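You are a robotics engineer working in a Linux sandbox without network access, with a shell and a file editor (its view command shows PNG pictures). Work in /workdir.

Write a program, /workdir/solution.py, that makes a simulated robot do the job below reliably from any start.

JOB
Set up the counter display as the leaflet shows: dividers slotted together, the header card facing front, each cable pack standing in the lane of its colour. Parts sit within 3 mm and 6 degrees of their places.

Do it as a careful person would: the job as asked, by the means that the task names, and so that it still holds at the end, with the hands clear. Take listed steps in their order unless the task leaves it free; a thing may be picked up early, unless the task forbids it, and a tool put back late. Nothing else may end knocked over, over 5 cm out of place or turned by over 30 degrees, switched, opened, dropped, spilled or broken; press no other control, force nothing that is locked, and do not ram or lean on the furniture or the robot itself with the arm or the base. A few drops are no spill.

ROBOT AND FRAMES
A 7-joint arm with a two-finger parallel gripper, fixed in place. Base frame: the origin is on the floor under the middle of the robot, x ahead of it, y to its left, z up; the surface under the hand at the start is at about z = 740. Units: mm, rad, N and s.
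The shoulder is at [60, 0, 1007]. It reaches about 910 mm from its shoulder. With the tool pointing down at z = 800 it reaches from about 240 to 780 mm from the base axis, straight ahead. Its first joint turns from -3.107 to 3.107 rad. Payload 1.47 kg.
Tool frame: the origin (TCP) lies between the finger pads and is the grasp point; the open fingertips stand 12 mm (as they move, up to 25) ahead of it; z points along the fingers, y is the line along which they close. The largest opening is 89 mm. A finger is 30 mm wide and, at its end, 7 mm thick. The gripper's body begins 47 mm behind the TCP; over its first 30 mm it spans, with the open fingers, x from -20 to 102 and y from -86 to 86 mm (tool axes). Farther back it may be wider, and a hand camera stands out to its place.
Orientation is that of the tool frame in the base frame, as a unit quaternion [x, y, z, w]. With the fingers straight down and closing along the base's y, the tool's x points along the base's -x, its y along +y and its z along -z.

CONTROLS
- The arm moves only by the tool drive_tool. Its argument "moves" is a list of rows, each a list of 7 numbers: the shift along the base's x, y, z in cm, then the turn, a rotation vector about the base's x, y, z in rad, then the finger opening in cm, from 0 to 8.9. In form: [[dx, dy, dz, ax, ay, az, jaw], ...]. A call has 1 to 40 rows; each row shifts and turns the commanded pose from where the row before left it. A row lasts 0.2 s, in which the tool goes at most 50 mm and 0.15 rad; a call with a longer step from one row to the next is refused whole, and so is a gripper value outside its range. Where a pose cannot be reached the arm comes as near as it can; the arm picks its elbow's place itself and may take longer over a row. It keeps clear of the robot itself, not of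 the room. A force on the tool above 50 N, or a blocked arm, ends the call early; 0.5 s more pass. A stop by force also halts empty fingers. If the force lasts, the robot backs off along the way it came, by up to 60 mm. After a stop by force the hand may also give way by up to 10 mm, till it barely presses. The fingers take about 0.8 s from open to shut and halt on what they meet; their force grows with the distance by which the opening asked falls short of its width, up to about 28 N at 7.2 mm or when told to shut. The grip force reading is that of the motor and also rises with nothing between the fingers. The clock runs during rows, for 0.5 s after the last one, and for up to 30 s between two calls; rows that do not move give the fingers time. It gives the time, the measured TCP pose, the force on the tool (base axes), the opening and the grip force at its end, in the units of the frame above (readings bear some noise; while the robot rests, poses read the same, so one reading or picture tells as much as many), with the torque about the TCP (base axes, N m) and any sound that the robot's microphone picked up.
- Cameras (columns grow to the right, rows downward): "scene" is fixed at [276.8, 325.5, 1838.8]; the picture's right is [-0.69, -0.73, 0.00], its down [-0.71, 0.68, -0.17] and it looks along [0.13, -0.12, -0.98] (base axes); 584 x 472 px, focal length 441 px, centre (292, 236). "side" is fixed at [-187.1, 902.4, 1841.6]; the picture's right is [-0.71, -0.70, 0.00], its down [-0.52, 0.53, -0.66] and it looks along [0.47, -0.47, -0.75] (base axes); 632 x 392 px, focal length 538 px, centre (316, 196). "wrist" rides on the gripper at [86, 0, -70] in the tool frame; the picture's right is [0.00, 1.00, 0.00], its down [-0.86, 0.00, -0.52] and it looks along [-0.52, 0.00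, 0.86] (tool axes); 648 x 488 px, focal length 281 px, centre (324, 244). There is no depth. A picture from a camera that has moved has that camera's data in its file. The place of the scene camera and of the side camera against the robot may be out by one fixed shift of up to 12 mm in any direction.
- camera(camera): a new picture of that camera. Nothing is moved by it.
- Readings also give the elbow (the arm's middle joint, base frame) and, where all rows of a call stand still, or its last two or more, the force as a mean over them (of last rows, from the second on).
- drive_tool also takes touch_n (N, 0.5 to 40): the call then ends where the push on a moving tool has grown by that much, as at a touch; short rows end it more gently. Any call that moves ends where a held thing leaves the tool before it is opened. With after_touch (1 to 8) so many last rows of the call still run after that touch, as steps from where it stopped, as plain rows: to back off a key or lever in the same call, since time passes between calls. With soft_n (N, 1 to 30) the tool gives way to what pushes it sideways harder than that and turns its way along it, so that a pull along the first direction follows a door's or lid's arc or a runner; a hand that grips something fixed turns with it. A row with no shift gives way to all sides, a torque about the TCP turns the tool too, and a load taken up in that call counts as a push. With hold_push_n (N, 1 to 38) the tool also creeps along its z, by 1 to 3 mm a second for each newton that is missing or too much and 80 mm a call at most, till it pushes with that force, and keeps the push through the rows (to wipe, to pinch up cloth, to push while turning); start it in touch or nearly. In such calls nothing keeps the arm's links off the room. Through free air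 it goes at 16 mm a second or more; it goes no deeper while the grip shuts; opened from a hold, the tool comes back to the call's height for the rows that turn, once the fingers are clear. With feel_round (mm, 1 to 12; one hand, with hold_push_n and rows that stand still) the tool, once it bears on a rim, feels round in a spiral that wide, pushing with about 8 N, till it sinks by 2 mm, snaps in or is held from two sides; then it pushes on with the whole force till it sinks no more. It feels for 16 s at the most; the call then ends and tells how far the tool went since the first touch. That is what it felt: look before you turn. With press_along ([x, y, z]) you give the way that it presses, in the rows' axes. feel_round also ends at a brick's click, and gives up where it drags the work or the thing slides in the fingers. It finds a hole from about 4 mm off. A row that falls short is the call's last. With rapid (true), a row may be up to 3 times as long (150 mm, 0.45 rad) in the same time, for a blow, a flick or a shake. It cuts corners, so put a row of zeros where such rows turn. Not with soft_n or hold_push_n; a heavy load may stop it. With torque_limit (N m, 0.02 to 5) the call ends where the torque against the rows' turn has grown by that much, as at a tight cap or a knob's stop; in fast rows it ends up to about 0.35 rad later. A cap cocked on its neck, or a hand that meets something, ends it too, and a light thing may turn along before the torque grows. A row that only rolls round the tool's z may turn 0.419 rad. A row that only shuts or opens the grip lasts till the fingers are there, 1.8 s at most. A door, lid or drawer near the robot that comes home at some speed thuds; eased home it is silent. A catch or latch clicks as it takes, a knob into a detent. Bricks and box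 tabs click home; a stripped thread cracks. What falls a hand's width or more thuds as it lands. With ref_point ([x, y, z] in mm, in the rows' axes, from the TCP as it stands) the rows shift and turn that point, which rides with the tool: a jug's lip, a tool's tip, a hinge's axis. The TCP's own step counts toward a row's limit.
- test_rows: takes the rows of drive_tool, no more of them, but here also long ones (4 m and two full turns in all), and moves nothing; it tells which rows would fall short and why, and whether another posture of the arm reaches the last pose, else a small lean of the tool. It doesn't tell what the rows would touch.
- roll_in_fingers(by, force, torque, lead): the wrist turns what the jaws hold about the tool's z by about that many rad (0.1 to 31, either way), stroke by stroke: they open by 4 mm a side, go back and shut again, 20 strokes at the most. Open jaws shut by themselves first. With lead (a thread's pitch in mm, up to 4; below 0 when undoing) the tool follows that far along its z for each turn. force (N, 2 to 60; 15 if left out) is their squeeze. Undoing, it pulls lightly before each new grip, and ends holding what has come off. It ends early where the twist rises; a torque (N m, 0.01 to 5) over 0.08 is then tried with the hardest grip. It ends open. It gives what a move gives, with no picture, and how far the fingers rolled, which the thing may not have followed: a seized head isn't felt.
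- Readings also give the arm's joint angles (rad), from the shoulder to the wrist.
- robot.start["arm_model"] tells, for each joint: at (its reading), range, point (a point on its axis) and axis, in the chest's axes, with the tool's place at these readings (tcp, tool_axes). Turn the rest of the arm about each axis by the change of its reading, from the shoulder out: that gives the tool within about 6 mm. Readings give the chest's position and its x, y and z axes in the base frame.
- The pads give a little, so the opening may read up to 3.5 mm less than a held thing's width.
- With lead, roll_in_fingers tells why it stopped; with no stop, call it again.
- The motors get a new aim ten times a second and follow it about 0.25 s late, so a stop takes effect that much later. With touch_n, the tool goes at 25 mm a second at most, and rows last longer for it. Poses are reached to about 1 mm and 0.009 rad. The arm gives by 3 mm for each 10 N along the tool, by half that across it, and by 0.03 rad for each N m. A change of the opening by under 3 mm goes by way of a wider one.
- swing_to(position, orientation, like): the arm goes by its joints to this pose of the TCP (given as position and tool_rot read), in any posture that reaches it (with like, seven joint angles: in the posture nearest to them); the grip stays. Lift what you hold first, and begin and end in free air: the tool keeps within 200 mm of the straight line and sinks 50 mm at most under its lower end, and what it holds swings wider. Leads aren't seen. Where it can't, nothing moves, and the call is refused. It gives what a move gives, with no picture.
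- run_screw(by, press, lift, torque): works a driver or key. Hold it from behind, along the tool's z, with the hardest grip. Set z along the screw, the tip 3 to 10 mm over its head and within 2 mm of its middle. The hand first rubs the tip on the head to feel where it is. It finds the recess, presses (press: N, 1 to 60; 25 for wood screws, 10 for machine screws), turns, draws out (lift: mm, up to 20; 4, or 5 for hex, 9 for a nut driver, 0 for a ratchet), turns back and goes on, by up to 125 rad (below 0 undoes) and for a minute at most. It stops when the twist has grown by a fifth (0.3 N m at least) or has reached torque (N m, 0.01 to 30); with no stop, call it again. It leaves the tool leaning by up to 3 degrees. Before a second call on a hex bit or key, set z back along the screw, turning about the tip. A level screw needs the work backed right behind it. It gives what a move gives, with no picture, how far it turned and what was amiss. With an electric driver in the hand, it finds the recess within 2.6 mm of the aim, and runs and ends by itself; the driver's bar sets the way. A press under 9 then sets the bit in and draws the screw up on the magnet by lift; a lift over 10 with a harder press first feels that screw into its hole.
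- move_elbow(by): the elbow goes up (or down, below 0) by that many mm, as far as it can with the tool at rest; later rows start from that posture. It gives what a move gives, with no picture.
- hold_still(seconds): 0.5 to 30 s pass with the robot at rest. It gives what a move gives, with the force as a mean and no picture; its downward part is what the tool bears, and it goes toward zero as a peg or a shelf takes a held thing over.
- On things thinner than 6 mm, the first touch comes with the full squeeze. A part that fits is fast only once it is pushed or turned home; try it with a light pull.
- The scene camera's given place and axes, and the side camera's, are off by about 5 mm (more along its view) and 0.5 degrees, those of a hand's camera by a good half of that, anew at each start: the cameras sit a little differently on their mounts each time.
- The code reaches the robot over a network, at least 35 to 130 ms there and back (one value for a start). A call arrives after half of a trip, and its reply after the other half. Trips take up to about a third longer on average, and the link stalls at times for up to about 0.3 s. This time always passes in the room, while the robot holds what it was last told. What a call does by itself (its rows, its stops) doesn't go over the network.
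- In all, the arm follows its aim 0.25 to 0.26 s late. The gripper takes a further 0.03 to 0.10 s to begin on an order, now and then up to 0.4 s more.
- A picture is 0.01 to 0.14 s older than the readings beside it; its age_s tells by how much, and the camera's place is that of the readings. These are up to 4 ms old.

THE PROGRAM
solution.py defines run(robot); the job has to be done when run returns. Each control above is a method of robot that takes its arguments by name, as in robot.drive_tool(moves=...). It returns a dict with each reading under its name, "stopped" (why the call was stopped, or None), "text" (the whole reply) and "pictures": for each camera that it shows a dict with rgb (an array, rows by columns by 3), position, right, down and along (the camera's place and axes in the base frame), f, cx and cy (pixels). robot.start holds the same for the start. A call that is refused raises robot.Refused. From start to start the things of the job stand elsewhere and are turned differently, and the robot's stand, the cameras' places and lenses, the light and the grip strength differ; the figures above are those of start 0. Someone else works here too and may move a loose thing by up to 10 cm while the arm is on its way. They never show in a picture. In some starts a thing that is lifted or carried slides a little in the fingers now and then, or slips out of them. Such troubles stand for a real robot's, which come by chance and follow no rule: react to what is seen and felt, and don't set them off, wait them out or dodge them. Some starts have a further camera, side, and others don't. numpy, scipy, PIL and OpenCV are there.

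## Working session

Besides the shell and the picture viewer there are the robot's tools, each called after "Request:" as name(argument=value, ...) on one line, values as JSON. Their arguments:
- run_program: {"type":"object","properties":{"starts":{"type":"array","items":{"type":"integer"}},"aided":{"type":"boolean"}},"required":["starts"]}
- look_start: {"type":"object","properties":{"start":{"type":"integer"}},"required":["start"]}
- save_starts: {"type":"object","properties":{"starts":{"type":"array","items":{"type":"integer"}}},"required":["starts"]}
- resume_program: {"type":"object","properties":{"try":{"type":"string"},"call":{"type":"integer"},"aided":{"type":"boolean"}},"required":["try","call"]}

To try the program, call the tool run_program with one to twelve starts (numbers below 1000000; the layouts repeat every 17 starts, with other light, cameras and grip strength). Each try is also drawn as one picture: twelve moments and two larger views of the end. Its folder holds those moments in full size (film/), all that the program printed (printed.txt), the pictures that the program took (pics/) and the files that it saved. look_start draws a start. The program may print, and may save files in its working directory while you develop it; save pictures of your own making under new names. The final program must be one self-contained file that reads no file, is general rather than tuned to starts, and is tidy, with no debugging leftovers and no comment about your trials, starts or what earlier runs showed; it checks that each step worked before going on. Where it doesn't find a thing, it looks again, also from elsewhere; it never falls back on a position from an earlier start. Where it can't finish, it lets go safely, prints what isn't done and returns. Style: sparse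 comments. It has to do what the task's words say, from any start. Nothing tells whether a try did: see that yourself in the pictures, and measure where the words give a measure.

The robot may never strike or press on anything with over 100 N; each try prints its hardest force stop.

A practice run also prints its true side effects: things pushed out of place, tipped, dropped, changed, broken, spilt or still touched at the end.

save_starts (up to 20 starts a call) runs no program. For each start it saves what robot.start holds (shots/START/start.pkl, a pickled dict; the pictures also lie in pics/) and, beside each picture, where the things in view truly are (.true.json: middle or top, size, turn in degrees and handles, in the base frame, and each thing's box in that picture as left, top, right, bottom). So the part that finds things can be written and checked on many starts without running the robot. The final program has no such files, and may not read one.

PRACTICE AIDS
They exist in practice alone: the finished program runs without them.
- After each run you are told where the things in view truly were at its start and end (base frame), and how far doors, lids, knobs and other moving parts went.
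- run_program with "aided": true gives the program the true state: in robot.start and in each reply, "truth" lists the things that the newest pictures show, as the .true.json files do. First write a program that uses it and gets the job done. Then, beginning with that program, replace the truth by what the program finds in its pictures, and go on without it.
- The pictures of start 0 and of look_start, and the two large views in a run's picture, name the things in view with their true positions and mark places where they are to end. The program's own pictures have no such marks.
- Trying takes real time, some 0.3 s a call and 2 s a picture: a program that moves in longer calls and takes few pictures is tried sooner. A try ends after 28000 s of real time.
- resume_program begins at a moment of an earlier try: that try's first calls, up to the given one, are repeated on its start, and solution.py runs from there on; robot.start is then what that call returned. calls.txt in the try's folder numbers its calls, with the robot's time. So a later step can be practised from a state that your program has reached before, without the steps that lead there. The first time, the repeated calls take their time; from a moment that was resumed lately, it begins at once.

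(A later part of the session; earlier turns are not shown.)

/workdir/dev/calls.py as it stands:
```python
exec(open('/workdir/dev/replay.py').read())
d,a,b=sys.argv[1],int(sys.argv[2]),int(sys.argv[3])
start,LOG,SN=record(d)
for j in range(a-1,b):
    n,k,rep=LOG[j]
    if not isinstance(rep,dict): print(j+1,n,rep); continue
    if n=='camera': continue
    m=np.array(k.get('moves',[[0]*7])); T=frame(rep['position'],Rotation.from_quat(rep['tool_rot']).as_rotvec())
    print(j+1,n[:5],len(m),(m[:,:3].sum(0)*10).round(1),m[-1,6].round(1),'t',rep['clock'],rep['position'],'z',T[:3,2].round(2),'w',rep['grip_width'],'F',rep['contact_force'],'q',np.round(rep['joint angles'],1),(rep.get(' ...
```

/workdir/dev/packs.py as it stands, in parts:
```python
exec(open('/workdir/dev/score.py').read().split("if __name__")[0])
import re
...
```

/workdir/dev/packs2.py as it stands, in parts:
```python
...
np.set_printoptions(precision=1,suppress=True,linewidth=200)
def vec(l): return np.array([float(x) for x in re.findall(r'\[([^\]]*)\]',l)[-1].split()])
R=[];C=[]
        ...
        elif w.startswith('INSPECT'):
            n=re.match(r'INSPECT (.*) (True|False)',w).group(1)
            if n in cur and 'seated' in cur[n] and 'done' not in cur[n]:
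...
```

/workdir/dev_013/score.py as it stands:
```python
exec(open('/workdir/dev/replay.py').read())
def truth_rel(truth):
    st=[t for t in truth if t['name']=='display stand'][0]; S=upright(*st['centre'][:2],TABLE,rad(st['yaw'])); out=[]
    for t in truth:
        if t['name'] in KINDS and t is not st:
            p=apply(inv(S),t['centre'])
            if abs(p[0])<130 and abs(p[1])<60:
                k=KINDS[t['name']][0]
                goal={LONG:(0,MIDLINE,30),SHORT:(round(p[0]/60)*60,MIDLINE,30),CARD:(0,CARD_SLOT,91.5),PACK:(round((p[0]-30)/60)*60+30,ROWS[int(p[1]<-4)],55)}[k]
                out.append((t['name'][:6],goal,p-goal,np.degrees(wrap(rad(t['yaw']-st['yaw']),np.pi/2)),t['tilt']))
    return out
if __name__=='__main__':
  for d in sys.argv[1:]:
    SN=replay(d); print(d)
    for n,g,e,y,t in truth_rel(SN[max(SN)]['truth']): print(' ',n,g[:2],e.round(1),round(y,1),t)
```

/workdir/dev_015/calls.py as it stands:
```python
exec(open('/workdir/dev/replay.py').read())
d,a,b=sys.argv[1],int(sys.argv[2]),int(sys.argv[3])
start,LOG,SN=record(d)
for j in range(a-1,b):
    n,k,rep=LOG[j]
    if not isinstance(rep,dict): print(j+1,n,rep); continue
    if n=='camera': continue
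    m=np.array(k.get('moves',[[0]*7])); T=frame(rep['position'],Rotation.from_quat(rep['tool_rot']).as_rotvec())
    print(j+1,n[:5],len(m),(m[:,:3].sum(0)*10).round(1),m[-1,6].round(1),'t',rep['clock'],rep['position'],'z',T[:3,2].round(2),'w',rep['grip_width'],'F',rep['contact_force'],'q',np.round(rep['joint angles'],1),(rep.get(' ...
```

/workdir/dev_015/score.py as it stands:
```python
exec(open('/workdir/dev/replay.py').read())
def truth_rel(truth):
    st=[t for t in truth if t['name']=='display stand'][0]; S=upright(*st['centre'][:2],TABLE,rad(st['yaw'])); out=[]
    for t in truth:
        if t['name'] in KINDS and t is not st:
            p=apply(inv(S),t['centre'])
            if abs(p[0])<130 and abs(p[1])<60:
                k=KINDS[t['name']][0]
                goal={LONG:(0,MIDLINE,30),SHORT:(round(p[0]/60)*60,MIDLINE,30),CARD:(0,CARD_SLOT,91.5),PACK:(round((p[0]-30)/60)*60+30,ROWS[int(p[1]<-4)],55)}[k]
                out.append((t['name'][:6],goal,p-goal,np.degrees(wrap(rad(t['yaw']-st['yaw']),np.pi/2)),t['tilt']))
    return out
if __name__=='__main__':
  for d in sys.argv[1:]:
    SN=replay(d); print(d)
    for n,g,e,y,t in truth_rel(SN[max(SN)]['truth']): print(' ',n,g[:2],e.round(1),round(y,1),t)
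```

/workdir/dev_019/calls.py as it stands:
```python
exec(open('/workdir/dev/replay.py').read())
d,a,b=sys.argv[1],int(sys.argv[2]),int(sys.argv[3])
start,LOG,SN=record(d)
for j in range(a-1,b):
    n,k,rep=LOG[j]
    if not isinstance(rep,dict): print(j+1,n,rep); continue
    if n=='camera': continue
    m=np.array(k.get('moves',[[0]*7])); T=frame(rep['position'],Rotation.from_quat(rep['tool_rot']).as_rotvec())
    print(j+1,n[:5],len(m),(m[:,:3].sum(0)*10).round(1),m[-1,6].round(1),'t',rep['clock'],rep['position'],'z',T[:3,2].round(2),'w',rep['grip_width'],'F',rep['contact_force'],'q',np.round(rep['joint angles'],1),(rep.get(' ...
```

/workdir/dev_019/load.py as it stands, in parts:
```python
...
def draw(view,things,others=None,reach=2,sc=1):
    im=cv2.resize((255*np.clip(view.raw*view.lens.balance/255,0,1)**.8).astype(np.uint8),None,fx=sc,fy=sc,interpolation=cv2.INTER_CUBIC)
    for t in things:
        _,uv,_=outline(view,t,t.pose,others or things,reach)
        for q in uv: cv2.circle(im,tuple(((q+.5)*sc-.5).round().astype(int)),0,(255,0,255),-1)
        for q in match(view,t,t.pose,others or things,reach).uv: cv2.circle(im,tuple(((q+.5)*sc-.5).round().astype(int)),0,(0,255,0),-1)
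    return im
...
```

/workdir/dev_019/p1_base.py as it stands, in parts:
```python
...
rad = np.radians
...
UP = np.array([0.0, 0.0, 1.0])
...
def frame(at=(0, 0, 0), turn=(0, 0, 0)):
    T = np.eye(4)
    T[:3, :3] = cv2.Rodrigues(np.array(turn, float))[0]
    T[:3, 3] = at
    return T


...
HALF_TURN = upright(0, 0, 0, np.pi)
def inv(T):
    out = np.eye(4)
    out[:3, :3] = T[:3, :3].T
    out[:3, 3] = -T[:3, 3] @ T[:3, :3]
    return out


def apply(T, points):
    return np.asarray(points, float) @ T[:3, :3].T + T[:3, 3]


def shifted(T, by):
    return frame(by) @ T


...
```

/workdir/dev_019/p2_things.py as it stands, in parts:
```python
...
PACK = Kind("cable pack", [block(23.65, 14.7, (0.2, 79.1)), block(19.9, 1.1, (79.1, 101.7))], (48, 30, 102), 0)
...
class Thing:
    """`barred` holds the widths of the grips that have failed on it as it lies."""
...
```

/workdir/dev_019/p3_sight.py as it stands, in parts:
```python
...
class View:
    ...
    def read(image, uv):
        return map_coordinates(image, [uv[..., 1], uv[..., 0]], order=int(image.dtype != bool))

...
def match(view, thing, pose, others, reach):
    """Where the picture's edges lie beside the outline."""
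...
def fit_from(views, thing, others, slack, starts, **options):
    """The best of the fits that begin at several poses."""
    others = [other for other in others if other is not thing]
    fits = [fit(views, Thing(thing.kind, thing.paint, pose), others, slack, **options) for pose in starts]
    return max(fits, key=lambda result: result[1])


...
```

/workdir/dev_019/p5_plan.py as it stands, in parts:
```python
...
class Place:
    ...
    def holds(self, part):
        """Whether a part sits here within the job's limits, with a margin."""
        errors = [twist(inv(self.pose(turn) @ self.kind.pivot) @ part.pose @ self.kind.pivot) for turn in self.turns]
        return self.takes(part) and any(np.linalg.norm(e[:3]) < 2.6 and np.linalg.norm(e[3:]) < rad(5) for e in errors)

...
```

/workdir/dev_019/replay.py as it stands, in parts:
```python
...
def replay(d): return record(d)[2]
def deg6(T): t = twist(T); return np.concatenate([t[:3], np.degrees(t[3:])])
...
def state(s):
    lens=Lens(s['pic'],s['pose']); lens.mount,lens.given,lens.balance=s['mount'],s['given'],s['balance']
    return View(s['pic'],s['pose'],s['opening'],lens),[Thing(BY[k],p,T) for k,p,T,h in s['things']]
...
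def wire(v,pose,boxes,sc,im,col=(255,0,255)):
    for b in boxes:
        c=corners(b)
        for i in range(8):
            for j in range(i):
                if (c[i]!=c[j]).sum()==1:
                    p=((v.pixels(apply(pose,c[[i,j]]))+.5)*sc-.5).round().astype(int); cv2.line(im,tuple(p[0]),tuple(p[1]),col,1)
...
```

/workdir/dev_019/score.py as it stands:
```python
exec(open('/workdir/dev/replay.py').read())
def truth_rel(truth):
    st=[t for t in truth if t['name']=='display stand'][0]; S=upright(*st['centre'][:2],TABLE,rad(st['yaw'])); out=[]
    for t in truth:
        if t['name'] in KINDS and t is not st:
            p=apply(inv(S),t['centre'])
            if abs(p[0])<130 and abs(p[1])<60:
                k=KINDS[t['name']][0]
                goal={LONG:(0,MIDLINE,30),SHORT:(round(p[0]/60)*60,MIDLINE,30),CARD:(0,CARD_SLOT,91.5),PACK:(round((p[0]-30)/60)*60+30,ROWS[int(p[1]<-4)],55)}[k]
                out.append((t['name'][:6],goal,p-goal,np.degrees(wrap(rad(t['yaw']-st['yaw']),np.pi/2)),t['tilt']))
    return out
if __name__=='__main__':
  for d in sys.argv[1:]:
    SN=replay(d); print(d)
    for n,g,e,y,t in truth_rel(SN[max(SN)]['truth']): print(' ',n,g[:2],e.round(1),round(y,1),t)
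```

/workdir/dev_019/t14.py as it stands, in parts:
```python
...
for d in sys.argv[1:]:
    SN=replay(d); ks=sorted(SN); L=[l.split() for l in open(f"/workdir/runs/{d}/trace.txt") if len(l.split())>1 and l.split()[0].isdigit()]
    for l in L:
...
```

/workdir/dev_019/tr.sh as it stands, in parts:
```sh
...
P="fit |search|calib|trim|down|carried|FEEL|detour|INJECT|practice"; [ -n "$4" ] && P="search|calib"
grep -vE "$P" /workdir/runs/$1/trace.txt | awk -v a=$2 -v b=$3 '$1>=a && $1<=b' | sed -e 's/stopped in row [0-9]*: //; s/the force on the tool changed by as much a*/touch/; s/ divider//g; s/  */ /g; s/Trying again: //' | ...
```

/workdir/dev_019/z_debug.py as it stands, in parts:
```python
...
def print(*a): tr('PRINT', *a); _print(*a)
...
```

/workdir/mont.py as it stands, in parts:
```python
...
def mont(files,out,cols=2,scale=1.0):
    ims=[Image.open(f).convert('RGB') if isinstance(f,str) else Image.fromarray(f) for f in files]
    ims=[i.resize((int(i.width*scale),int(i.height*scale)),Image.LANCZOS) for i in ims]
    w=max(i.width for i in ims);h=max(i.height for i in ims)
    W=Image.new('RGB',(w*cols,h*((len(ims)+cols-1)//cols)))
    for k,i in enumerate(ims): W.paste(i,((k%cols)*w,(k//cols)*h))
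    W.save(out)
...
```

View /tmp/a.png

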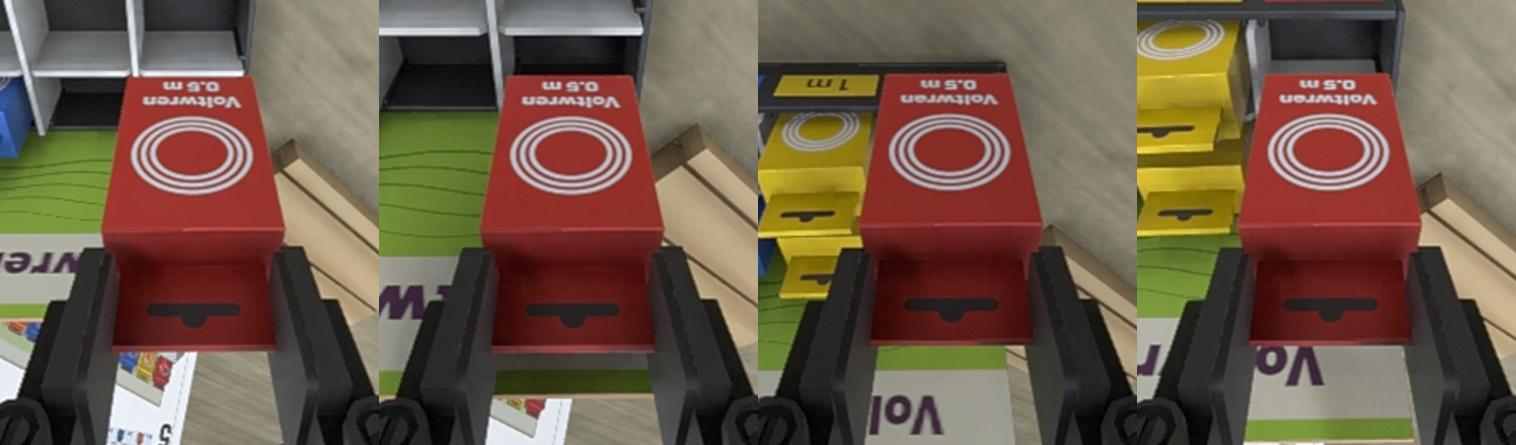

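```bash
cd /workdir && cat > dev/t17.py <<'E'
exec(open('/workdir/dev/replay.py').read())
import re
def vec(l): return np.array([float(x) for x in re.findall(r'\[([^\]]*)\]',l)[-1].split()])
cases=[]
for d in sys.argv[1:]:
    d=os.path.basename(d); L=open(f'/workdir/runs/{d}/trace.txt').read().split('\n'); SN=replay(d); cur={}; name=None
    for l in L:
        if not l: continue
        n,w=l.split(' ',1); w=w.strip()
        if w.startswith('PLAN'): name=w[5:].split('|')[0].strip(); cur[name]=dict(fits=[])
        elif name and w.startswith('fit') and 'pack' in w and 'held' in cur[name] and 'seated' not in cur[name]: cur[name]['fits'].append((int(n),vec(w)))
        elif name and w.startswith('held'): cur[name]['held']=1
        elif name and w.startswith('seated'): cur[name]['seated']=vec(w)
        elif w.startswith('INSPECT'):
            n=re.match(r'INSPECT (.*) (True|False)',w).group(1); c=cur.get(n,{})
            if 'seated' in c and 'done' not in c and 'pack' in n and c['fits']:
                c['done']=1; S=[SN[k] for k,_ in c['fits']]
                H=[inv(s['pose'])@[q[2] for q in s['things'] if q[3]][0] for s in S]
                f=c['fits'][0][1]; h0=H[0]@inv(frame(f[:3],rad(f[3:])))
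                cases.append(dict(run=d,name=n,S=[{k:s[k] for k in s if k!='truth'} for s in S],h0=h0,last=H[-1],err=vec(w)-c['seated']))
pickle.dump(cases,open('/tmp/holds.pkl','wb')); print(len(cases))
E
python dev/t17.py runs/019_*
cat > dev/t18.py <<'E'
exec(open('/workdir/dev/replay.py').read())
cases=pickle.load(open('/tmp/holds.pkl','rb'))
for c in cases: c['V']=[state(s)[0] for s in c['S']]
def ev(slack,fresh=False,show=False):
    R=[]
    for c in cases:
        h=c['h0']; paint=c['name'].split()[0]
        for v in c['V']:
            if fresh: h=c['h0']
            part=Thing(PACK,paint,v.tool@h)
            pose,share=fit_from([v],part,[],slack,[shifted(part.pose,-s*UP) for s in (0,5,10,15)])
            if share>.3: h=inv(v.tool)@pose
        true=c['last']@frame(c['err'][:3]*(1,1,0))
        R.append([*deg6(inv(h)@true)[:2],*deg6(inv(c['h0'])@h),*deg6(inv(c['h0'])@true)[:2]])
        if show and (abs(R[-1][1])>1.1 or R[-1][4]<-3): print(c['run'][-3:],c['name'][:12],np.round(R[-1],1))
    R=np.array(R); print(slack,fresh,'err',R[:,:2].mean(0),R[:,:2].std(0),np.abs(R[:,:2]).max(0),'fit',R[:,2:8].mean(0),R[:,2:8].std(0),flush=True)
if __name__=='__main__':
  ev((0.7,2,4,.05,.01,.03)); ev((0.7,2,4,.005,.01,.03),show=True); ev((0.3,.5,4,.005,.005,.01),True); ev((0.3,1,4,.005,.005,.01),True)
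E
python dev/t18.py
```

```text
75
(0.7, 2, 4, 0.05, 0.01, 0.03) False err [0.14 0.03] [0.77 1.21] [3.5 2.8] fit [-0.1   0.16 -1.88  0.21  0.07  0.  ] [0.47 0.91 1.68 1.04 0.33 0.35]
119 yellow pack, [-0.3 -1.1  0.4  0.3 -1.7 -1.2 -0.2 -0.1  0.1 -0.9]
119 orange pack, [-0.8  1.1  0.6 -0.2 -1.7  0.8 -0.3 -0.7 -0.2  0.9]
119 red pack, fr [ 0.   1.6  0.5 -1.  -2.1  0.8 -0.2 -0.3  0.5  0.6]
119 yellow pack, [ 0.5  1.9 -0.2 -0.9 -1.6  0.7  0.1 -0.2  0.3  1. ]
119 orange pack, [ 0.3 -1.7 -0.1  0.5 -2.2 -0.6 -0.1 -0.2  0.2 -1.2]
120 red pack, ba [-0.1  1.2 -0.1 -0.4 -1.3  1.4 -0.   0.2 -0.2  0.8]
120 red pack, fr [ 0.2  1.7  0.5 -0.4 -1.6  1.1 -0.3  0.1  0.6  1.4]
120 blue pack, f [ 0.3 -0.3 -0.   0.3 -6.   0.   0.1 -0.2  0.3 -0. ]
120 red pack, fr [ 0.1  2.7 -0.1 -2.7 -3.4  1.1  0.   0.1  0.   0.1]
121 red pack, ba [ 0.1 -1.4 -0.3  0.5 -2.  -1.1  0.3  0.3 -0.2 -0.9]
121 yellow pack, [ 0.4  1.1 -0.8 -0.5 -1.6  0.7  0.6  0.5 -0.4  0.7]
121 red pack, fr [-3.5 -0.6 -0.   3.2 -7.6 -0.2 -0.   0.  -3.6  2.6]
121 yellow pack, [ 3.4 -1.4  0.1  1.3 -4.6 -0.2 -0.   0.1  3.4 -0. ]
121 orange pack, [ 0.2 -1.7 -0.1  0.3 -7.7 -0.6  0.1  0.   0.1 -1.4]
121 red pack, ba [-0.1 -1.2  0.7  0.5 -1.7 -0.8 -0.4  0.4  0.6 -0.7]
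121 red pack, fr [ 0.3  2.   0.1 -2.1 -1.7  0.9 -0.1  0.9  0.4 -0. ]
122 red pack, ba [ 0.  -1.5  0.1  0.7 -2.1 -0.9 -0.1  0.1  0.1 -0.9]
122 yellow pack, [ 0.4  1.9 -1.  -1.1 -2.   0.7  0.7 -0.4 -0.6  0.8]
122 orange pack, [ 0.3 -1.1 -0.2  0.4 -1.3 -0.5  0.  -0.5  0.1 -0.7]
122 red pack, fr [-0.1 -1.9 -0.2  0.7 -1.5 -0.8  0.1 -0.1 -0.3 -1.2]
122 yellow pack, [ 0.3  1.9  0.6 -0.8 -1.7  0.6 -0.4  0.6  0.8  1.1]
122 orange pack, [ 0.4 -1.5 -0.1 -0.1 -7.7 -0.5 -0.1  0.1  0.3 -1.6]
123 red pack, ba [ 0.4  1.4 -0.9 -0.4 -1.3  1.   0.6 -0.3 -0.4  1. ]
123 red pack, fr [-0.1 -2.5  0.4  1.2 -3.3 -0.2 -0.3  0.7  0.3 -1.3]
123 orange pack, [ 0.6 -1.5 -0.1  0.4 -1.1 -0.5 -0.1 -0.6  0.5 -1.2]
123 orange pack, [-0.8 -1.3  0.6  1.3 -1.3 -0.6 -0.6 -0.9 -0.3  0. ]
124 yellow pack, [ 0.8  1.7 -0.9 -0.4 -1.1  1.4  0.8  0.  -0.1  1.4]
124 red pack, fr [ 0.9 -1.4 -0.2  5.1 -8.1  0.9  0.1  0.3  0.8  3.7]
124 orange pack, [-0.1  1.1  0.5 -0.2 -0.7  0.5 -0.3  0.1  0.3  0.9]
127 red pack, ba [ 1.2  1.6 -0.3 -0.4 -1.4  1.4  0.1 -0.2  0.9  1.3]
127 yellow pack, [ 0.2 -1.1 -0.3  0.7 -3.2 -0.1  0.2  0.1 -0.2 -0.5]
128 red pack, ba [-0.   2.1  0.3  0.3 -1.3  1.5 -0.1  0.4  0.3  2.3]
128 yellow pack, [ 1.3  1.5 -0.1  0.6 -1.   1.1  0.3 -0.2  1.2  2.1]
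128 red pack, fr [-1.1 -1.3  0.1 -0.1 -1.5 -1.2 -0.2 -0.1 -1.  -1.4]
128 yellow pack, [ 0.8  1.6 -0.4 -0.8 -0.6  0.6  0.4  0.2  0.5  0.9]
128 orange pack, [-0.1 -2.2  0.4  0.2 -0.6 -0.6 -0.4 -0.3  0.3 -2. ]
128 red pack, ba [ 0.7  4.3 -0.1 -1.5 -4.7  0.5  0.1  0.9  0.5  2.8]
128 red pack, ba [ 0.   2.2  0.  -1.9 -4.5  0.4  0.1  0.   0.1  0.3]
132 red pack, fr [ 0.4 -1.8 -0.7  1.  -2.8 -0.3  0.5  0.1 -0.3 -0.8]
132 yellow pack, [-0.9 -1.4  0.4  0.1 -0.6 -1.1 -0.3 -0.4 -0.4 -1.3]
(0.7, 2, 4, 0.005, 0.01, 0.03) False err [0.14 0.04] [0.77 1.35] [3.54 4.29] fit [-0.1   0.14 -1.91  0.14  0.07 -0.01] [0.48 0.99 1.76 0.77 0.34 0.37]
(0.3, 0.5, 4, 0.005, 0.005, 0.01) True err [0.11 0.05] [0.75 1.29] [3.48 4.23] fit [-0.06  0.14 -1.69  0.11  0.03  0.02] [0.38 0.88 1.72 0.53 0.24 0.23]
(0.3, 1, 4, 0.005, 0.005, 0.01) True err [0.11 0.07] [0.76 1.41] [3.51 4.34] fit [-0.07  0.12 -1.85  0.11  0.04  0.02] [0.38 1.01 1.79 0.55 0.24 0.23]
```

```bash
cd /workdir && cat > /tmp/s.py <<'E'
exec(open('/workdir/dev/replay.py').read())
cases=pickle.load(open('/tmp/holds.pkl','rb'))
for z in (0,30,50,70,90,110):
    R=np.array([[*apply(inv(c['h0'])@c['last'],(*c['err'][:2],z))[:2],deg6(inv(c['h0'])@c['last'])[2]] for c in cases]); m=R[:,2]>-3.5
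    print(z,m.sum(),R[m].mean(0),R[m].std(0),np.abs(R[m]).max(0))
np.set_printoptions(precision=1)
for c in cases:
    f=deg6(inv(c['h0'])@c['last']); t=apply(inv(c['h0'])@c['last'],(*c['err'][:2],90))[:2]
    if f[2]<-3 or np.abs(t).max()>1.3: print(c['run'][-3:],c['name'][:14],'fit',f,'tab true',t,'twist',c['err'][5].round(1))
E
python /tmp/s.py
```

```text
0 69 [ 0.03  0.16 -1.44] [0.59 0.93 0.71] [1.52 2.8  3.18]
30 69 [ 0.07  0.03 -1.44] [0.52 0.64 0.71] [1.58 1.65 3.18]
50 69 [ 0.09 -0.05 -1.44] [0.51 0.67 0.71] [1.62 1.87 3.18]
70 69 [ 0.12 -0.13 -1.44] [0.53 0.87 0.71] [1.66 2.36 3.18]
90 69 [ 0.14 -0.21 -1.44] [0.57 1.16 0.71] [1.69 3.08 3.18]
110 69 [ 0.17 -0.3  -1.44] [0.64 1.49 0.71] [1.73 3.82 3.18]
119 red pack, back fit [-0.2  0.6 -2.4 -1.5  0.1  0. ] tab true [-0.4  1.9] twist 1.2
119 yellow pack, b fit [ 0.4  0.2 -1.9 -1.5 -0.2 -0.1] tab true [-0.3  1.5] twist 2.5
120 red pack, back fit [-0.1 -0.4 -1.6  1.7 -0.1  0.2] tab true [-0.3 -1.8] twist -2.4
120 blue pack, fro fit [-0.   0.3 -5.9  0.1  0.1 -0.1] tab true [ 0.4 -0.1] twist 0.0
120 red pack, fron fit [-0.1 -2.2 -3.2  1.9 -0.   0.1] tab true [ 0. -3.] twist -4.5
121 red pack, fron fit [-0.1  3.2 -7.6 -0.3  0.   0.3] tab true [-3.6  3.1] twist -6.3
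121 yellow pack, f fit [ 0.   1.3 -4.7 -0.2  0.   0.2] tab true [3.4 0.3] twist -1.5
121 orange pack, f fit [-0.1  0.3 -7.7 -0.6  0.  -0. ] tab true [ 0.2 -0.4] twist 1.6
121 red pack, fron fit [-0.1 -1.7 -2.3  1.8 -0.1 -0.4] tab true [ 0.3 -2.9] twist 2.4
122 blue pack, bac fit [ 0.2 -0.5 -1.3  0.5 -0.2 -0.2] tab true [-0.3 -1.4] twist 0.7
122 blue pack, fro fit [-0.6  0.5 -1.7 -0.4  0.4 -0.1] tab true [1.4 0.5] twist 2.5
122 orange pack, f fit [-0.1 -0.1 -7.8 -0.6 -0.1  0.1] tab true [ 0.2 -0.6] twist 0.2
123 yellow pack, b fit [-0.5 -0.  -0.8  1.3  0.3 -0.3] tab true [-0.7 -1.5] twist -2.0
123 red pack, fron fit [ 1.2  1.5 -2.5 -1.1 -0.8  0.4] tab true [-0.5  2.3] twist 0.4
124 yellow pack, b fit [-0.8 -0.3 -1.3  1.8  0.8  0.3] tab true [ 1.1 -1.5] twist 1.7
124 red pack, fron fit [-0.2  5.1 -8.   1.   0.   0.3] tab true [0.8 2.1] twist -3.1
124 yellow pack, f fit [-0.7  0.8 -1.3 -1.1  0.5 -0.3] tab true [1.5 1.7] twist 0.4
127 yellow pack, b fit [-0.3 -0.8 -0.9 -1.7  0.2  0.1] tab true [0.1 2.2] twist 0.7
127 orange pack, b fit [-0.4  0.  -0.9  1.3  0.4 -0.3] tab true [ 0.2 -1.9] twist 1.6
128 yellow pack, b fit [ 0.   0.7 -1.2  1.6  0.1 -0.2] tab true [ 1.5 -0.4] twist 2.4
128 red pack, back fit [-0.  -0.5 -2.3  2.1  0.2  0.2] tab true [ 0.3 -3.1] twist -0.1
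132 red pack, back fit [ 0.2  0.  -1.3 -1.4 -0.1  0.1] tab true [-0.4  1.6] twist -2.2
132 orange pack, b fit [-0.4  0.1 -2.4 -0.   0.1  0.5] tab true [1.7 0.5] twist 0.0
132 red pack, fron fit [-0.7  1.1 -3.  -0.2  0.5  0.1] tab true [ 0.4 -0.5] twist -1.9
132 orange pack, f fit [-0.2  0.2 -0.6 -1.4  0.   0. ] tab true [0.1 2.8] twist 2.1
```

```bash
cd /workdir && cat > /tmp/s.py <<'E'
exec(open('/workdir/dev/replay.py').read())
SN=replay('019_start128'); ims=[]
for c in (291,557):
    v,th=state(SN[c]); h=[t for t,q in zip(th,SN[c]['things']) if q[3]]
    im=draw(v,[],h,2,4); wire(v,h[0].pose,PACK.boxes,4,im,(255,255,0))
    for q in match(v,h[0],h[0].pose,[],2).uv: cv2.circle(im,tuple(((q+.5)*4-.5).round().astype(int)),2,(0,255,0),-1)
    ims.append(im[4*160:4*380,4*240:4*410])
mont(ims,'/tmp/a.png',2,1)
E
python /tmp/s.py
```

```text
(no output)
```

View /tmp/a.png

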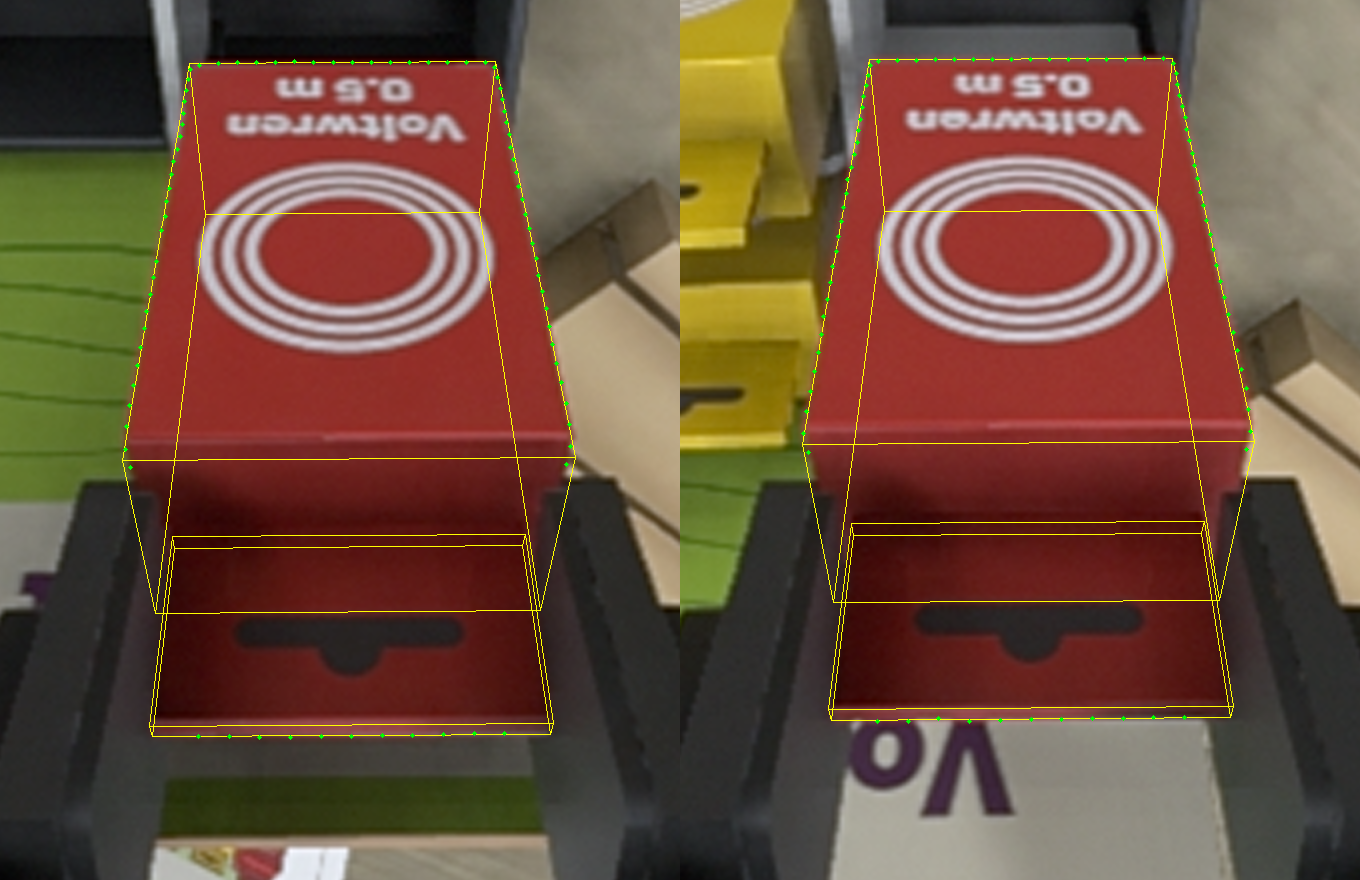

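```bash
cd /workdir && cat > /tmp/s.py <<'E'
exec(open('/workdir/dev/replay.py').read())
cases=pickle.load(open('/tmp/holds.pkl','rb'))
for c in cases:
    if c['h0'][0,1]>0:   # make -y face the camera
        c['h0']=c['h0']@HALF_TURN; c['last']=c['last']@HALF_TURN; c['err']=c['err']*(-1,-1,1,-1,-1,1)
pickle.dump(cases,open('/tmp/holds.pkl','wb'))
np.set_printoptions(precision=2)
F=np.array([deg6(inv(c['h0'])@c['last']) for c in cases]); E=np.array([c['err'] for c in cases]); m=F[:,2]>-3.5
print('fit',F[m].mean(0),F[m].std(0)); print('err',E[m].mean(0),E[m].std(0))
for z in (0,30,50,70,90):
    R=np.array([apply(inv(c['h0'])@c['last'],(*c['err'][:2],z))[:2] for c in cases]); print(z,R[m].mean(0),R[m].std(0))
for key in (lambda c:c['name'].split()[0],lambda c:c['run'],lambda c:c['name'].split()[2]):
  for k in sorted({key(c) for c in cases}):
    n=m&np.array([key(c)==k for c in cases])
    if n.any(): print(k,n.sum(),F[n].mean(0),F[n].std(0)[[1,3]],'err',E[n].mean(0)[[0,1,5]],E[n].std(0)[[0,1,5]])
for c,f,e in zip(cases,F,E):
    if f[2]<-3.5: print(c['run'][-3:],c['name'][:14],f,e[[0,1,5]])
E
python /tmp/s.py
```

```text
fit [ 0.1   0.3  -1.44 -0.97 -0.11 -0.01] [0.49 0.54 0.71 0.5  0.33 0.36]
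err [-0.05 -0.97  1.24 -0.01 -0.01  0.52] [0.55 0.72 1.24 0.17 0.15 1.96]
0 [ 0.05 -0.67] [0.58 0.67]
30 [-0.01 -0.16] [0.53 0.62]
50 [-0.05  0.17] [0.52 0.65]
70 [-0.09  0.51] [0.53 0.72]
90 [-0.13  0.85] [0.57 0.82]
blue 16 [ 0.03  0.02 -0.87 -0.53 -0.05  0.07] [0.37 0.16] err [ 0.2  -0.29 -0.11] [0.4  0.41 1.47]
orange 16 [ 0.02  0.18 -1.28 -0.74 -0.13 -0.24] [0.4  0.33] err [ 0.19 -0.81  2.24] [0.58 0.69 1.05]
red 21 [ 0.09  0.62 -2.01 -1.36 -0.06  0.11] [0.61 0.47] err [-0.29 -1.51 -0.56] [0.39 0.51 2.15]
yellow 16 [ 0.27  0.3  -1.4  -1.12 -0.23  0.01] [0.52 0.42] err [-0.24 -1.11  0.83] [0.61 0.6  1.5 ]
019_start119 8 [-0.05  0.52 -1.88 -0.93 -0.01 -0.14] [0.28 0.39] err [ 0.1  -1.22  1.01] [0.49 0.44 1.59]
019_start120 8 [ 0.27  0.45 -1.68 -1.09 -0.16 -0.07] [0.72 0.5 ] err [-0.08 -1.1  -0.08] [0.22 0.65 2.86]
019_start121 7 [ 0.38  0.54 -1.66 -0.86 -0.22  0.24] [0.5 0.5] err [-0.06 -0.91  1.1 ] [0.31 0.6  1.11]
019_start122 7 [-0.11  0.66 -1.7  -0.7   0.05 -0.09] [0.22 0.22] err [ 0.17 -1.27 -0.06] [0.56 0.72 1.88]
019_start123 10 [ 0.45  0.4  -1.16 -0.87 -0.37 -0.21] [0.6  0.33] err [-0.02 -0.81  1.03] [0.43 0.67 1.48]
019_start124 7 [-0.11  0.27 -0.98 -0.91  0.01  0.07] [0.24 0.43] err [-0.06 -0.91  0.99] [0.68 0.36 1.74]
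019_start127 4 [ 0.03 -0.33 -1.59 -1.37 -0.04 -0.06] [0.51 0.32] err [-0.3  -0.55  0.63] [0.52 0.72 1.61]
019_start128 10 [ 0.09 -0.07 -1.22 -1.3  -0.2   0.11] [0.43 0.6 ] err [-0.4  -1.37  0.28] [0.51 0.75 2.36]
019_start132 8 [-0.19  0.11 -1.26 -0.77  0.06  0.12] [0.43 0.57] err [ 0.15 -0.36 -0.2 ] [0.75 0.77 1.51]
back 39 [ 0.18  0.11 -1.47 -1.06 -0.17  0.02] [0.41 0.52] err [-0.09 -0.82  0.65] [0.54 0.71 1.83]
front 30 [-0.    0.55 -1.39 -0.84 -0.04 -0.04] [0.59 0.45] err [-0.   -1.18  0.35] [0.56 0.68 2.1 ]
120 blue pack, fro [-0.04  0.3  -5.9   0.08  0.07 -0.12] [ 0.3 -0.3  0. ]
121 red pack, fron [-0.06  3.15 -7.65 -0.26  0.    0.26] [-3.5 -0.5 -6.3]
121 yellow pack, f [ 0.02  1.34 -4.67 -0.23  0.    0.2 ] [ 3.4 -1.4 -1.5]
121 orange pack, f [-0.08  0.34 -7.66 -0.63  0.05 -0.  ] [ 0.2 -1.7  1.6]
122 orange pack, f [-0.07 -0.09 -7.76 -0.62 -0.09  0.06] [ 0.4 -1.5  0.2]
124 red pack, fron [-0.15  5.08 -7.98  0.99  0.05  0.3 ] [ 0.9 -1.4 -3.1]
```

```bash
cd /workdir && grep -nE "PLAN|seated|INSPECT|stop|PRINT" runs/019_start121/trace.txt | awk -F'[: ]' '$2>380 && $2<640' | cut -d: -f2- | sed -e 's/stopped in row [0-9]*: //; s/the force on the tool changed by as much a*/touch/; s/  */ /g' | cut -c1-130 | head -60
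```

```text
386 seated [ 0.2 -0.6 -2.1 0.1 -0.2 -0. ] w 39.50
389 PLAN yellow pack, back row | yellow cable pack [ 467. -121. 791.] tilts 11 11 w 40 to [467. 286. 796.] [ 0. -0. 1.]
411 seated [-0.6 -0.4 -2.6 -0.1 0.1 0.3] w 39.20
421 INSPECT header card True [ 0.2 -0.5 0. 0.5 -0. 0.1]
421 INSPECT red pack, back row True [ 0.4 -2.3 -0. -0. -0. -1.3]
421 INSPECT yellow pack, back row True [-0.2 0.7 -0. -0. -0. 1. ]
421 INSPECT blue pack, back row True [-1.2 -0.6 0. -0. -0. 1. ]
421 INSPECT orange pack, back row True [ 0.3 -1. -0. 0. 0. 2.3]
421 PLAN red pack, front row | red cable pack [446. -11. 791.] tilts 11 11 w 40 to [430. 351. 796.] [-0. 0. 1.]
440 stop: touch [-0.6 -0.5 0.4] [420.6 352.1 858. ]
440 seated [ 0.2 0.9 -2.9 0.3 -0.1 -0.3] w 38.60
443 PLAN orange pack, front row | orange cable pack [294. -31. 791.] tilts 11 11 w 40 to [409. 172. 795.] [-0. 0. 1.]
462 seated [-0.2 0.2 -1.7 -0.1 0. -0.2] w 39.20
465 PLAN yellow pack, front row | yellow cable pack [332. 46. 791.] tilts 11 11 w 40 to [422. 291. 796.] [-0. 0. 1.]
468 PRINT Trying again: the yellow cable pack is not where it was.
500 PLAN yellow pack, front row | yellow cable pack [406. 59. 790.] tilts 11 11 w 40 to [422. 291. 796.] [-0. 0. 1.]
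519 seated [-0.6 0.8 -2.4 0.1 -0.1 0.1] w 39.20
522 PLAN blue pack, front row | blue cable pack [483. 88. 791.] tilts 20 20 w 40 to [416. 231. 796.] [-0. 0. 1.]
540 seated [-1.3 -0.6 -1.7 -0.2 0. 0.4] w 39.20
550 INSPECT header card True [ 0. 0.2 0. -0.5 -0. -0. ]
550 INSPECT red pack, back row False [ 1.2 -2.4 -0. -0. -0. -1.1]
550 INSPECT yellow pack, back row True [ 0.4 0.2 -0. -0. -0. 0.4]
550 INSPECT blue pack, back row True [-2.5 -0.4 -0. -0. -0. 0.8]
550 INSPECT orange pack, back row True [ 0.2 -1.3 -0. 0. 0. 1.8]
550 INSPECT red pack, front row False [-3.3 0.4 0. -0. -0. -6.6]
550 INSPECT yellow pack, front row False [ 2.8 -0.6 0. -0. -0. -1.4]
550 INSPECT blue pack, front row True [-1.4 -1.4 0. 0. 0. 1.7]
550 INSPECT orange pack, front row True [ 0. -1.5 0. 0. 0. 1.4]
550 PLAN red pack, back row | red cable pack [471. 344. 796.] tilts 11 11 w 40 to [474. 345. 796.] [-0. 0. 1.]
559 stop: practice: the held thing left the tool [-0.3 0.3 -0.1] [465.1 343.3 990.8]
559 PRINT Trying again: the part slipped out.
561 seated [ 2.1 -3.1 138.3 -0. 0.2 -0.6] w 27.90
595 PLAN red pack, back row | red cable pack [476. 349. 795.] tilts 11 11 w 40 to [474. 345. 796.] [-0. 0. 1.]
614 stop: touch [ 1. -0.3 -0.4] [466.3 345.5 853.3]
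614 seated [-0.1 -0.8 -2.6 -0.3 0. 0.2] w 39.40
617 PLAN red pack, front row | red cable pack [374. 374. 795.] tilts 11 11 w 40 to [430. 350. 796.] [-0. 0. 1.]
625 PRINT Trying again: the red cable pack was not gripped.
```

```bash
cd /workdir && cat > /tmp/s.py <<'E'
exec(open('/workdir/dev/score.py').read().split("if __name__")[0])
SN=replay('019_start121'); np.set_printoptions(precision=1)
for k in sorted(SN):
    if 380<k<552 and SN[k].get('truth'):
        try: R=truth_rel(SN[k]['truth'])
        except Exception: continue
        print(k,' | '.join(f"{n[0]}{'b' if g[1]>0 else 'f'} {e[0]:.1f} {e[1]:.1f} {y:.0f}" for n,g,e,y,t in sorted(R,key=lambda r:(-r[1][1],r[1][0])) if n[:3] in('red','yel','blu','ora') and abs(e[2])<3))
E
python /tmp/s.py; python dev/calls.py 019_start121 432 443 0 | cut -c1-150;  python dev/calls.py 019_start121 512 522 0 | cut -c1-150
```

```text
392 rb 0.8 -1.2 -2 | bb 1.3 0.4 0 | ob -0.1 -2.5 1
402 rb 0.8 -1.2 -2 | bb 1.3 0.4 0 | ob -0.1 -2.5 1
404 rb 0.8 -1.2 -2 | bb 1.3 0.4 0 | ob -0.1 -2.5 1
417 rb 0.8 -1.2 -2 | yb 0.1 -1.0 1 | bb 1.3 0.4 0 | ob -0.1 -2.5 1
421 rb 0.8 -1.2 -2 | yb 0.1 -1.0 1 | bb 1.3 0.4 0 | ob -0.1 -2.5 1
425 rb 0.8 -1.2 -2 | yb 0.1 -1.0 1 | bb 1.3 0.4 0 | ob -0.1 -2.5 1
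434 rb 0.8 -1.2 -2 | yb 0.1 -1.0 1 | bb 1.3 0.4 0 | ob -0.1 -2.5 1
436 rb 0.8 -1.2 -2 | yb 0.1 -1.0 1 | bb 1.3 0.4 0 | ob -0.1 -2.5 1
446 rb 0.8 -1.2 -2 | yb 0.1 -1.0 1 | bb 1.3 0.4 0 | ob -0.1 -2.5 1 | rf 0.4 -1.5 -4
455 rb 0.8 -1.2 -2 | yb 0.1 -1.0 1 | bb 1.3 0.4 0 | ob -0.1 -2.5 1 | rf 0.4 -1.5 -4
457 rb 0.8 -1.2 -2 | yb 0.1 -1.0 1 | bb 1.3 0.4 0 | ob -0.1 -2.5 1 | rf 0.4 -1.5 -4
468 rb 0.8 -1.2 -2 | yb 0.1 -1.0 1 | bb 1.3 0.4 0 | ob -0.1 -2.5 1 | rf 0.4 -1.5 -4 | of -0.6 -1.8 0
472 rb 0.8 -1.2 -2 | yb 0.1 -1.0 1 | bb 1.3 0.4 0 | ob -0.1 -2.5 1 | rf 0.4 -1.5 -4 | of -0.6 -1.8 0
476 rb 0.8 -1.2 -2 | yb 0.1 -1.0 1 | bb 1.3 0.4 0 | ob -0.1 -2.5 1 | rf 0.4 -1.5 -4 | of -0.6 -1.8 0
480 rb 0.8 -1.2 -2 | yb 0.1 -1.0 1 | bb 1.3 0.4 0 | ob -0.1 -2.5 1 | rf 0.4 -1.5 -4 | of -0.6 -1.8 0
484 rb 0.8 -1.2 -2 | yb 0.1 -1.0 1 | bb 1.3 0.4 0 | ob -0.1 -2.5 1 | rf 0.4 -1.5 -4 | of -0.6 -1.8 0
488 rb 0.8 -1.2 -2 | yb 0.1 -1.0 1 | bb 1.3 0.4 0 | ob -0.1 -2.5 1 | rf 0.4 -1.5 -4 | of -0.6 -1.8 0
492 rb 0.8 -1.2 -2 | yb 0.1 -1.0 1 | bb 1.3 0.4 0 | ob -0.1 -2.5 1 | rf 0.4 -1.5 -4 | of -0.6 -1.8 0
496 rb 0.8 -1.2 -2 | yb 0.1 -1.0 1 | bb 1.3 0.4 0 | ob -0.1 -2.5 1 | rf 0.4 -1.5 -4 | of -0.6 -1.8 0
500 rb 0.8 -1.2 -2 | yb 0.1 -1.0 1 | bb 1.3 0.4 0 | ob -0.1 -2.5 1 | rf 0.4 -1.5 -4 | of -0.6 -1.8 0
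504 rb 0.8 -1.2 -2 | yb 0.1 -1.0 1 | bb 1.3 0.4 0 | ob -0.1 -2.5 1 | rf 0.4 -1.5 -4 | of -0.6 -1.8 0
513 rb 0.8 -1.2 -2 | yb 0.1 -1.0 1 | bb 1.3 0.4 0 | ob -0.1 -2.5 1 | rf 0.4 -1.5 -4 | of -0.6 -1.8 0
515 rb 0.8 -1.2 -2 | yb 0.1 -1.0 1 | bb 1.3 0.4 0 | ob -0.1 -2.5 1 | rf 0.4 -1.5 -4 | of -0.6 -1.8 0
525 rb 0.8 -1.2 -2 | yb 0.1 -1.0 1 | bb 1.3 0.4 0 | ob -0.1 -2.5 1 | rf 0.4 -1.5 -4 | yf -0.4 -0.3 -2 | of -0.6 -1.8 0
534 rb 1.9 -2.1 -1 | yb -0.0 -0.0 0 | bb 3.2 0.6 0 | ob 0.9 -2.4 1 | rf -2.9 1.2 -7 | yf 2.7 -1.0 -2 | of 0.4 -1.7 0
536 rb 1.9 -2.1 -1 | yb -0.0 -0.0 0 | bb 3.2 0.6 0 | ob 0.9 -2.4 1 | rf -2.9 1.2 -7 | yf 2.7 -1.0 -2 | of 0.4 -1.7 0
546 rb 1.9 -2.1 -1 | yb -0.0 -0.0 0 | bb 3.2 0.6 0 | ob 0.9 -2.4 1 | rf -2.9 1.2 -7 | yf 2.6 -0.0 -2 | bf -1.0 -1.1 0 | of 0.4 -1.7 0
550 rb 1.9 -2.1 -1 | yb -0.0 -0.0 0 | bb 3.2 0.6 0 | ob 0.9 -2.4 1 | rf -2.9 1.2 -7 | yf 2.6 -0.0 -2 | bf -1.0 -1.1 0 | of 0.4 -1.7 0
432 swing 1 [0 0 0] 0 t 736.3 [450.2, 238.6, 1054.9] z [ 0.06 -0.09 -0.99] w 38.6 F [-0.4, 0.4, -0.7] q [ 0.4 -0.1  0.2  1.9 -0.1  1.3 -1.4]  
433 swing 1 [0 0 0] 0 t 738.0 [379.2, 355.2, 1053.4] z [ 0.19 -0.02 -0.98] w 38.6 F [1.3, 0.5, 0.1] q [ 0.8 -0.1  0.1  1.9 -0.2  1.2 -2.1]  
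435 drive 11 [  41.3   -4.4 -120.8] 2.8 t 742.4 [419.0, 352.3, 931.8] z [ 0.19 -0.02 -0.98] w 38.6 F [-0.4, 0.0, 0.2] q [ 0.8  0.1  0.1  2.1 -0.2  0.9
437 drive 1 [ 1.  -0.2  1.1] 2.8 t 744.1 [420.5, 352.3, 932.8] z [ 0.19 -0.02 -0.98] w 38.6 F [0.4, 0.6, -0.8] q [ 0.8  0.1  0.1  2.1 -0.2  0.9 -2.1] 
438 drive 14 [ -0.1  -0.1 -20. ] 2.8 t 747.5 [422.8, 351.5, 914.9] z [ 0.19 -0.02 -0.98] w 38.6 F [0.5, -0.1, 0.2] q [ 0.8  0.1  0.1  2.1 -0.2  0.8 -2
439 drive 15 [ -1.3   0.3 -22. ] 2.8 t 751.0 [421.3, 351.5, 891.4] z [ 0.2  -0.03 -0.98] w 38.6 F [0.7, -0.9, -0.5] q [ 0.8  0.1  0.1  2.2 -0.3  0.8 -
440 drive 30 [  0.   0. -36.] 2.8 t 757.7 [420.6, 352.1, 858.0] z [ 0.2  -0.03 -0.98] w 38.6 F [-0.6, -0.5, 0.4] q [ 0.9  0.2 -0.   2.2 -0.3  0.7 -2. 
441 drive 1 [0. 0. 0.] 4.6 t 758.7 [420.6, 352.1, 857.9] z [ 0.2  -0.03 -0.98] w 46.0 F [-1.4, 0.7, -0.2] q [ 0.9  0.2 -0.   2.2 -0.3  0.7 -2. ]  
442 drive 6 [ 0.   0.1 45. ] 4.6 t 760.6 [420.9, 351.8, 903.3] z [ 0.2  -0.03 -0.98] w 46.0 F [-0.3, 0.1, -0.3] q [ 0.8  0.1 -0.   2.1 -0.2  0.8 -2. ]
443 drive 7 [  0.   0. 175.] 4.6 t 762.6 [420.5, 350.3, 1077.7] z [ 0.21 -0.02 -0.98] w 45.4 F [0.0, 0.2, -1.0] q [ 0.8 -0.   0.   1.8 -0.2  1.3 -2.1]
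512 swing 1 [0 0 0] 0 t 900.1 [373.3, 297.2, 979.1] z [ 0.19 -0.02 -0.98] w 39.2 F [-0.4, 0.3, -0.1] q [ 0.8 -0.2  0.   2.3 -0.2  1.  -2.1]  
514 drive 7 [ 43.6  -4.4 -48.5] 2.8 t 902.7 [415.9, 292.3, 931.6] z [ 0.2  -0.02 -0.98] w 39.2 F [-1.1, 0.2, -0.2] q [ 0.8 -0.1 -0.   2.3 -0.2  0.8 -2
516 drive 14 [  0.1  -0.3 -20. ] 2.8 t 906.8 [416.3, 292.3, 911.4] z [ 0.2  -0.02 -0.98] w 39.2 F [0.5, 0.6, 0.3] q [ 0.8 -0.  -0.   2.3 -0.2  0.8 -2.
517 drive 14 [ -0.1  -0.3 -19.8] 2.8 t 910.2 [416.0, 291.8, 890.6] z [ 0.2  -0.02 -0.98] w 39.2 F [-0.1, -0.1, 0.4] q [ 0.8 -0.  -0.   2.3 -0.2  0.7 -
518 drive 1 [ 0.1 -0.  -0.5] 2.8 t 911.0 [416.0, 291.9, 890.9] z [ 0.2  -0.02 -0.98] w 39.2 F [-0.6, 0.2, -0.8] q [ 0.8 -0.  -0.   2.3 -0.2  0.7 -2.1]
519 drive 30 [  0.   0. -36.] 2.8 t 917.5 [416.8, 292.4, 855.7] z [ 0.2  -0.02 -0.98] w 39.2 F [-0.8, -0.9, 2.6] q [ 0.7  0.1 -0.   2.4 -0.3  0.6 -2.1
520 drive 1 [0. 0. 0.] 4.6 t 918.5 [416.8, 292.3, 854.6] z [ 0.2  -0.02 -0.98] w 46.0 F [-1.5, -0.3, -0.7] q [ 0.7  0.1 -0.   2.4 -0.3  0.6 -2.1]  
521 drive 6 [-0.  -0.1 45. ] 4.6 t 920.3 [416.5, 292.3, 900.5] z [ 0.2  -0.02 -0.98] w 46.0 F [-0.2, 0.4, 0.0] q [ 0.7 -0.  -0.   2.3 -0.2  0.7 -2.1] 
522 drive 8 [  0.   0. 180.] 4.6 t 922.5 [415.7, 291.0, 1079.2] z [ 0.2  -0.02 -0.98] w 46.0 F [0.9, -0.5, 0.5] q [ 0.7 -0.2  0.   2.  -0.2  1.2 -2.2]
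```

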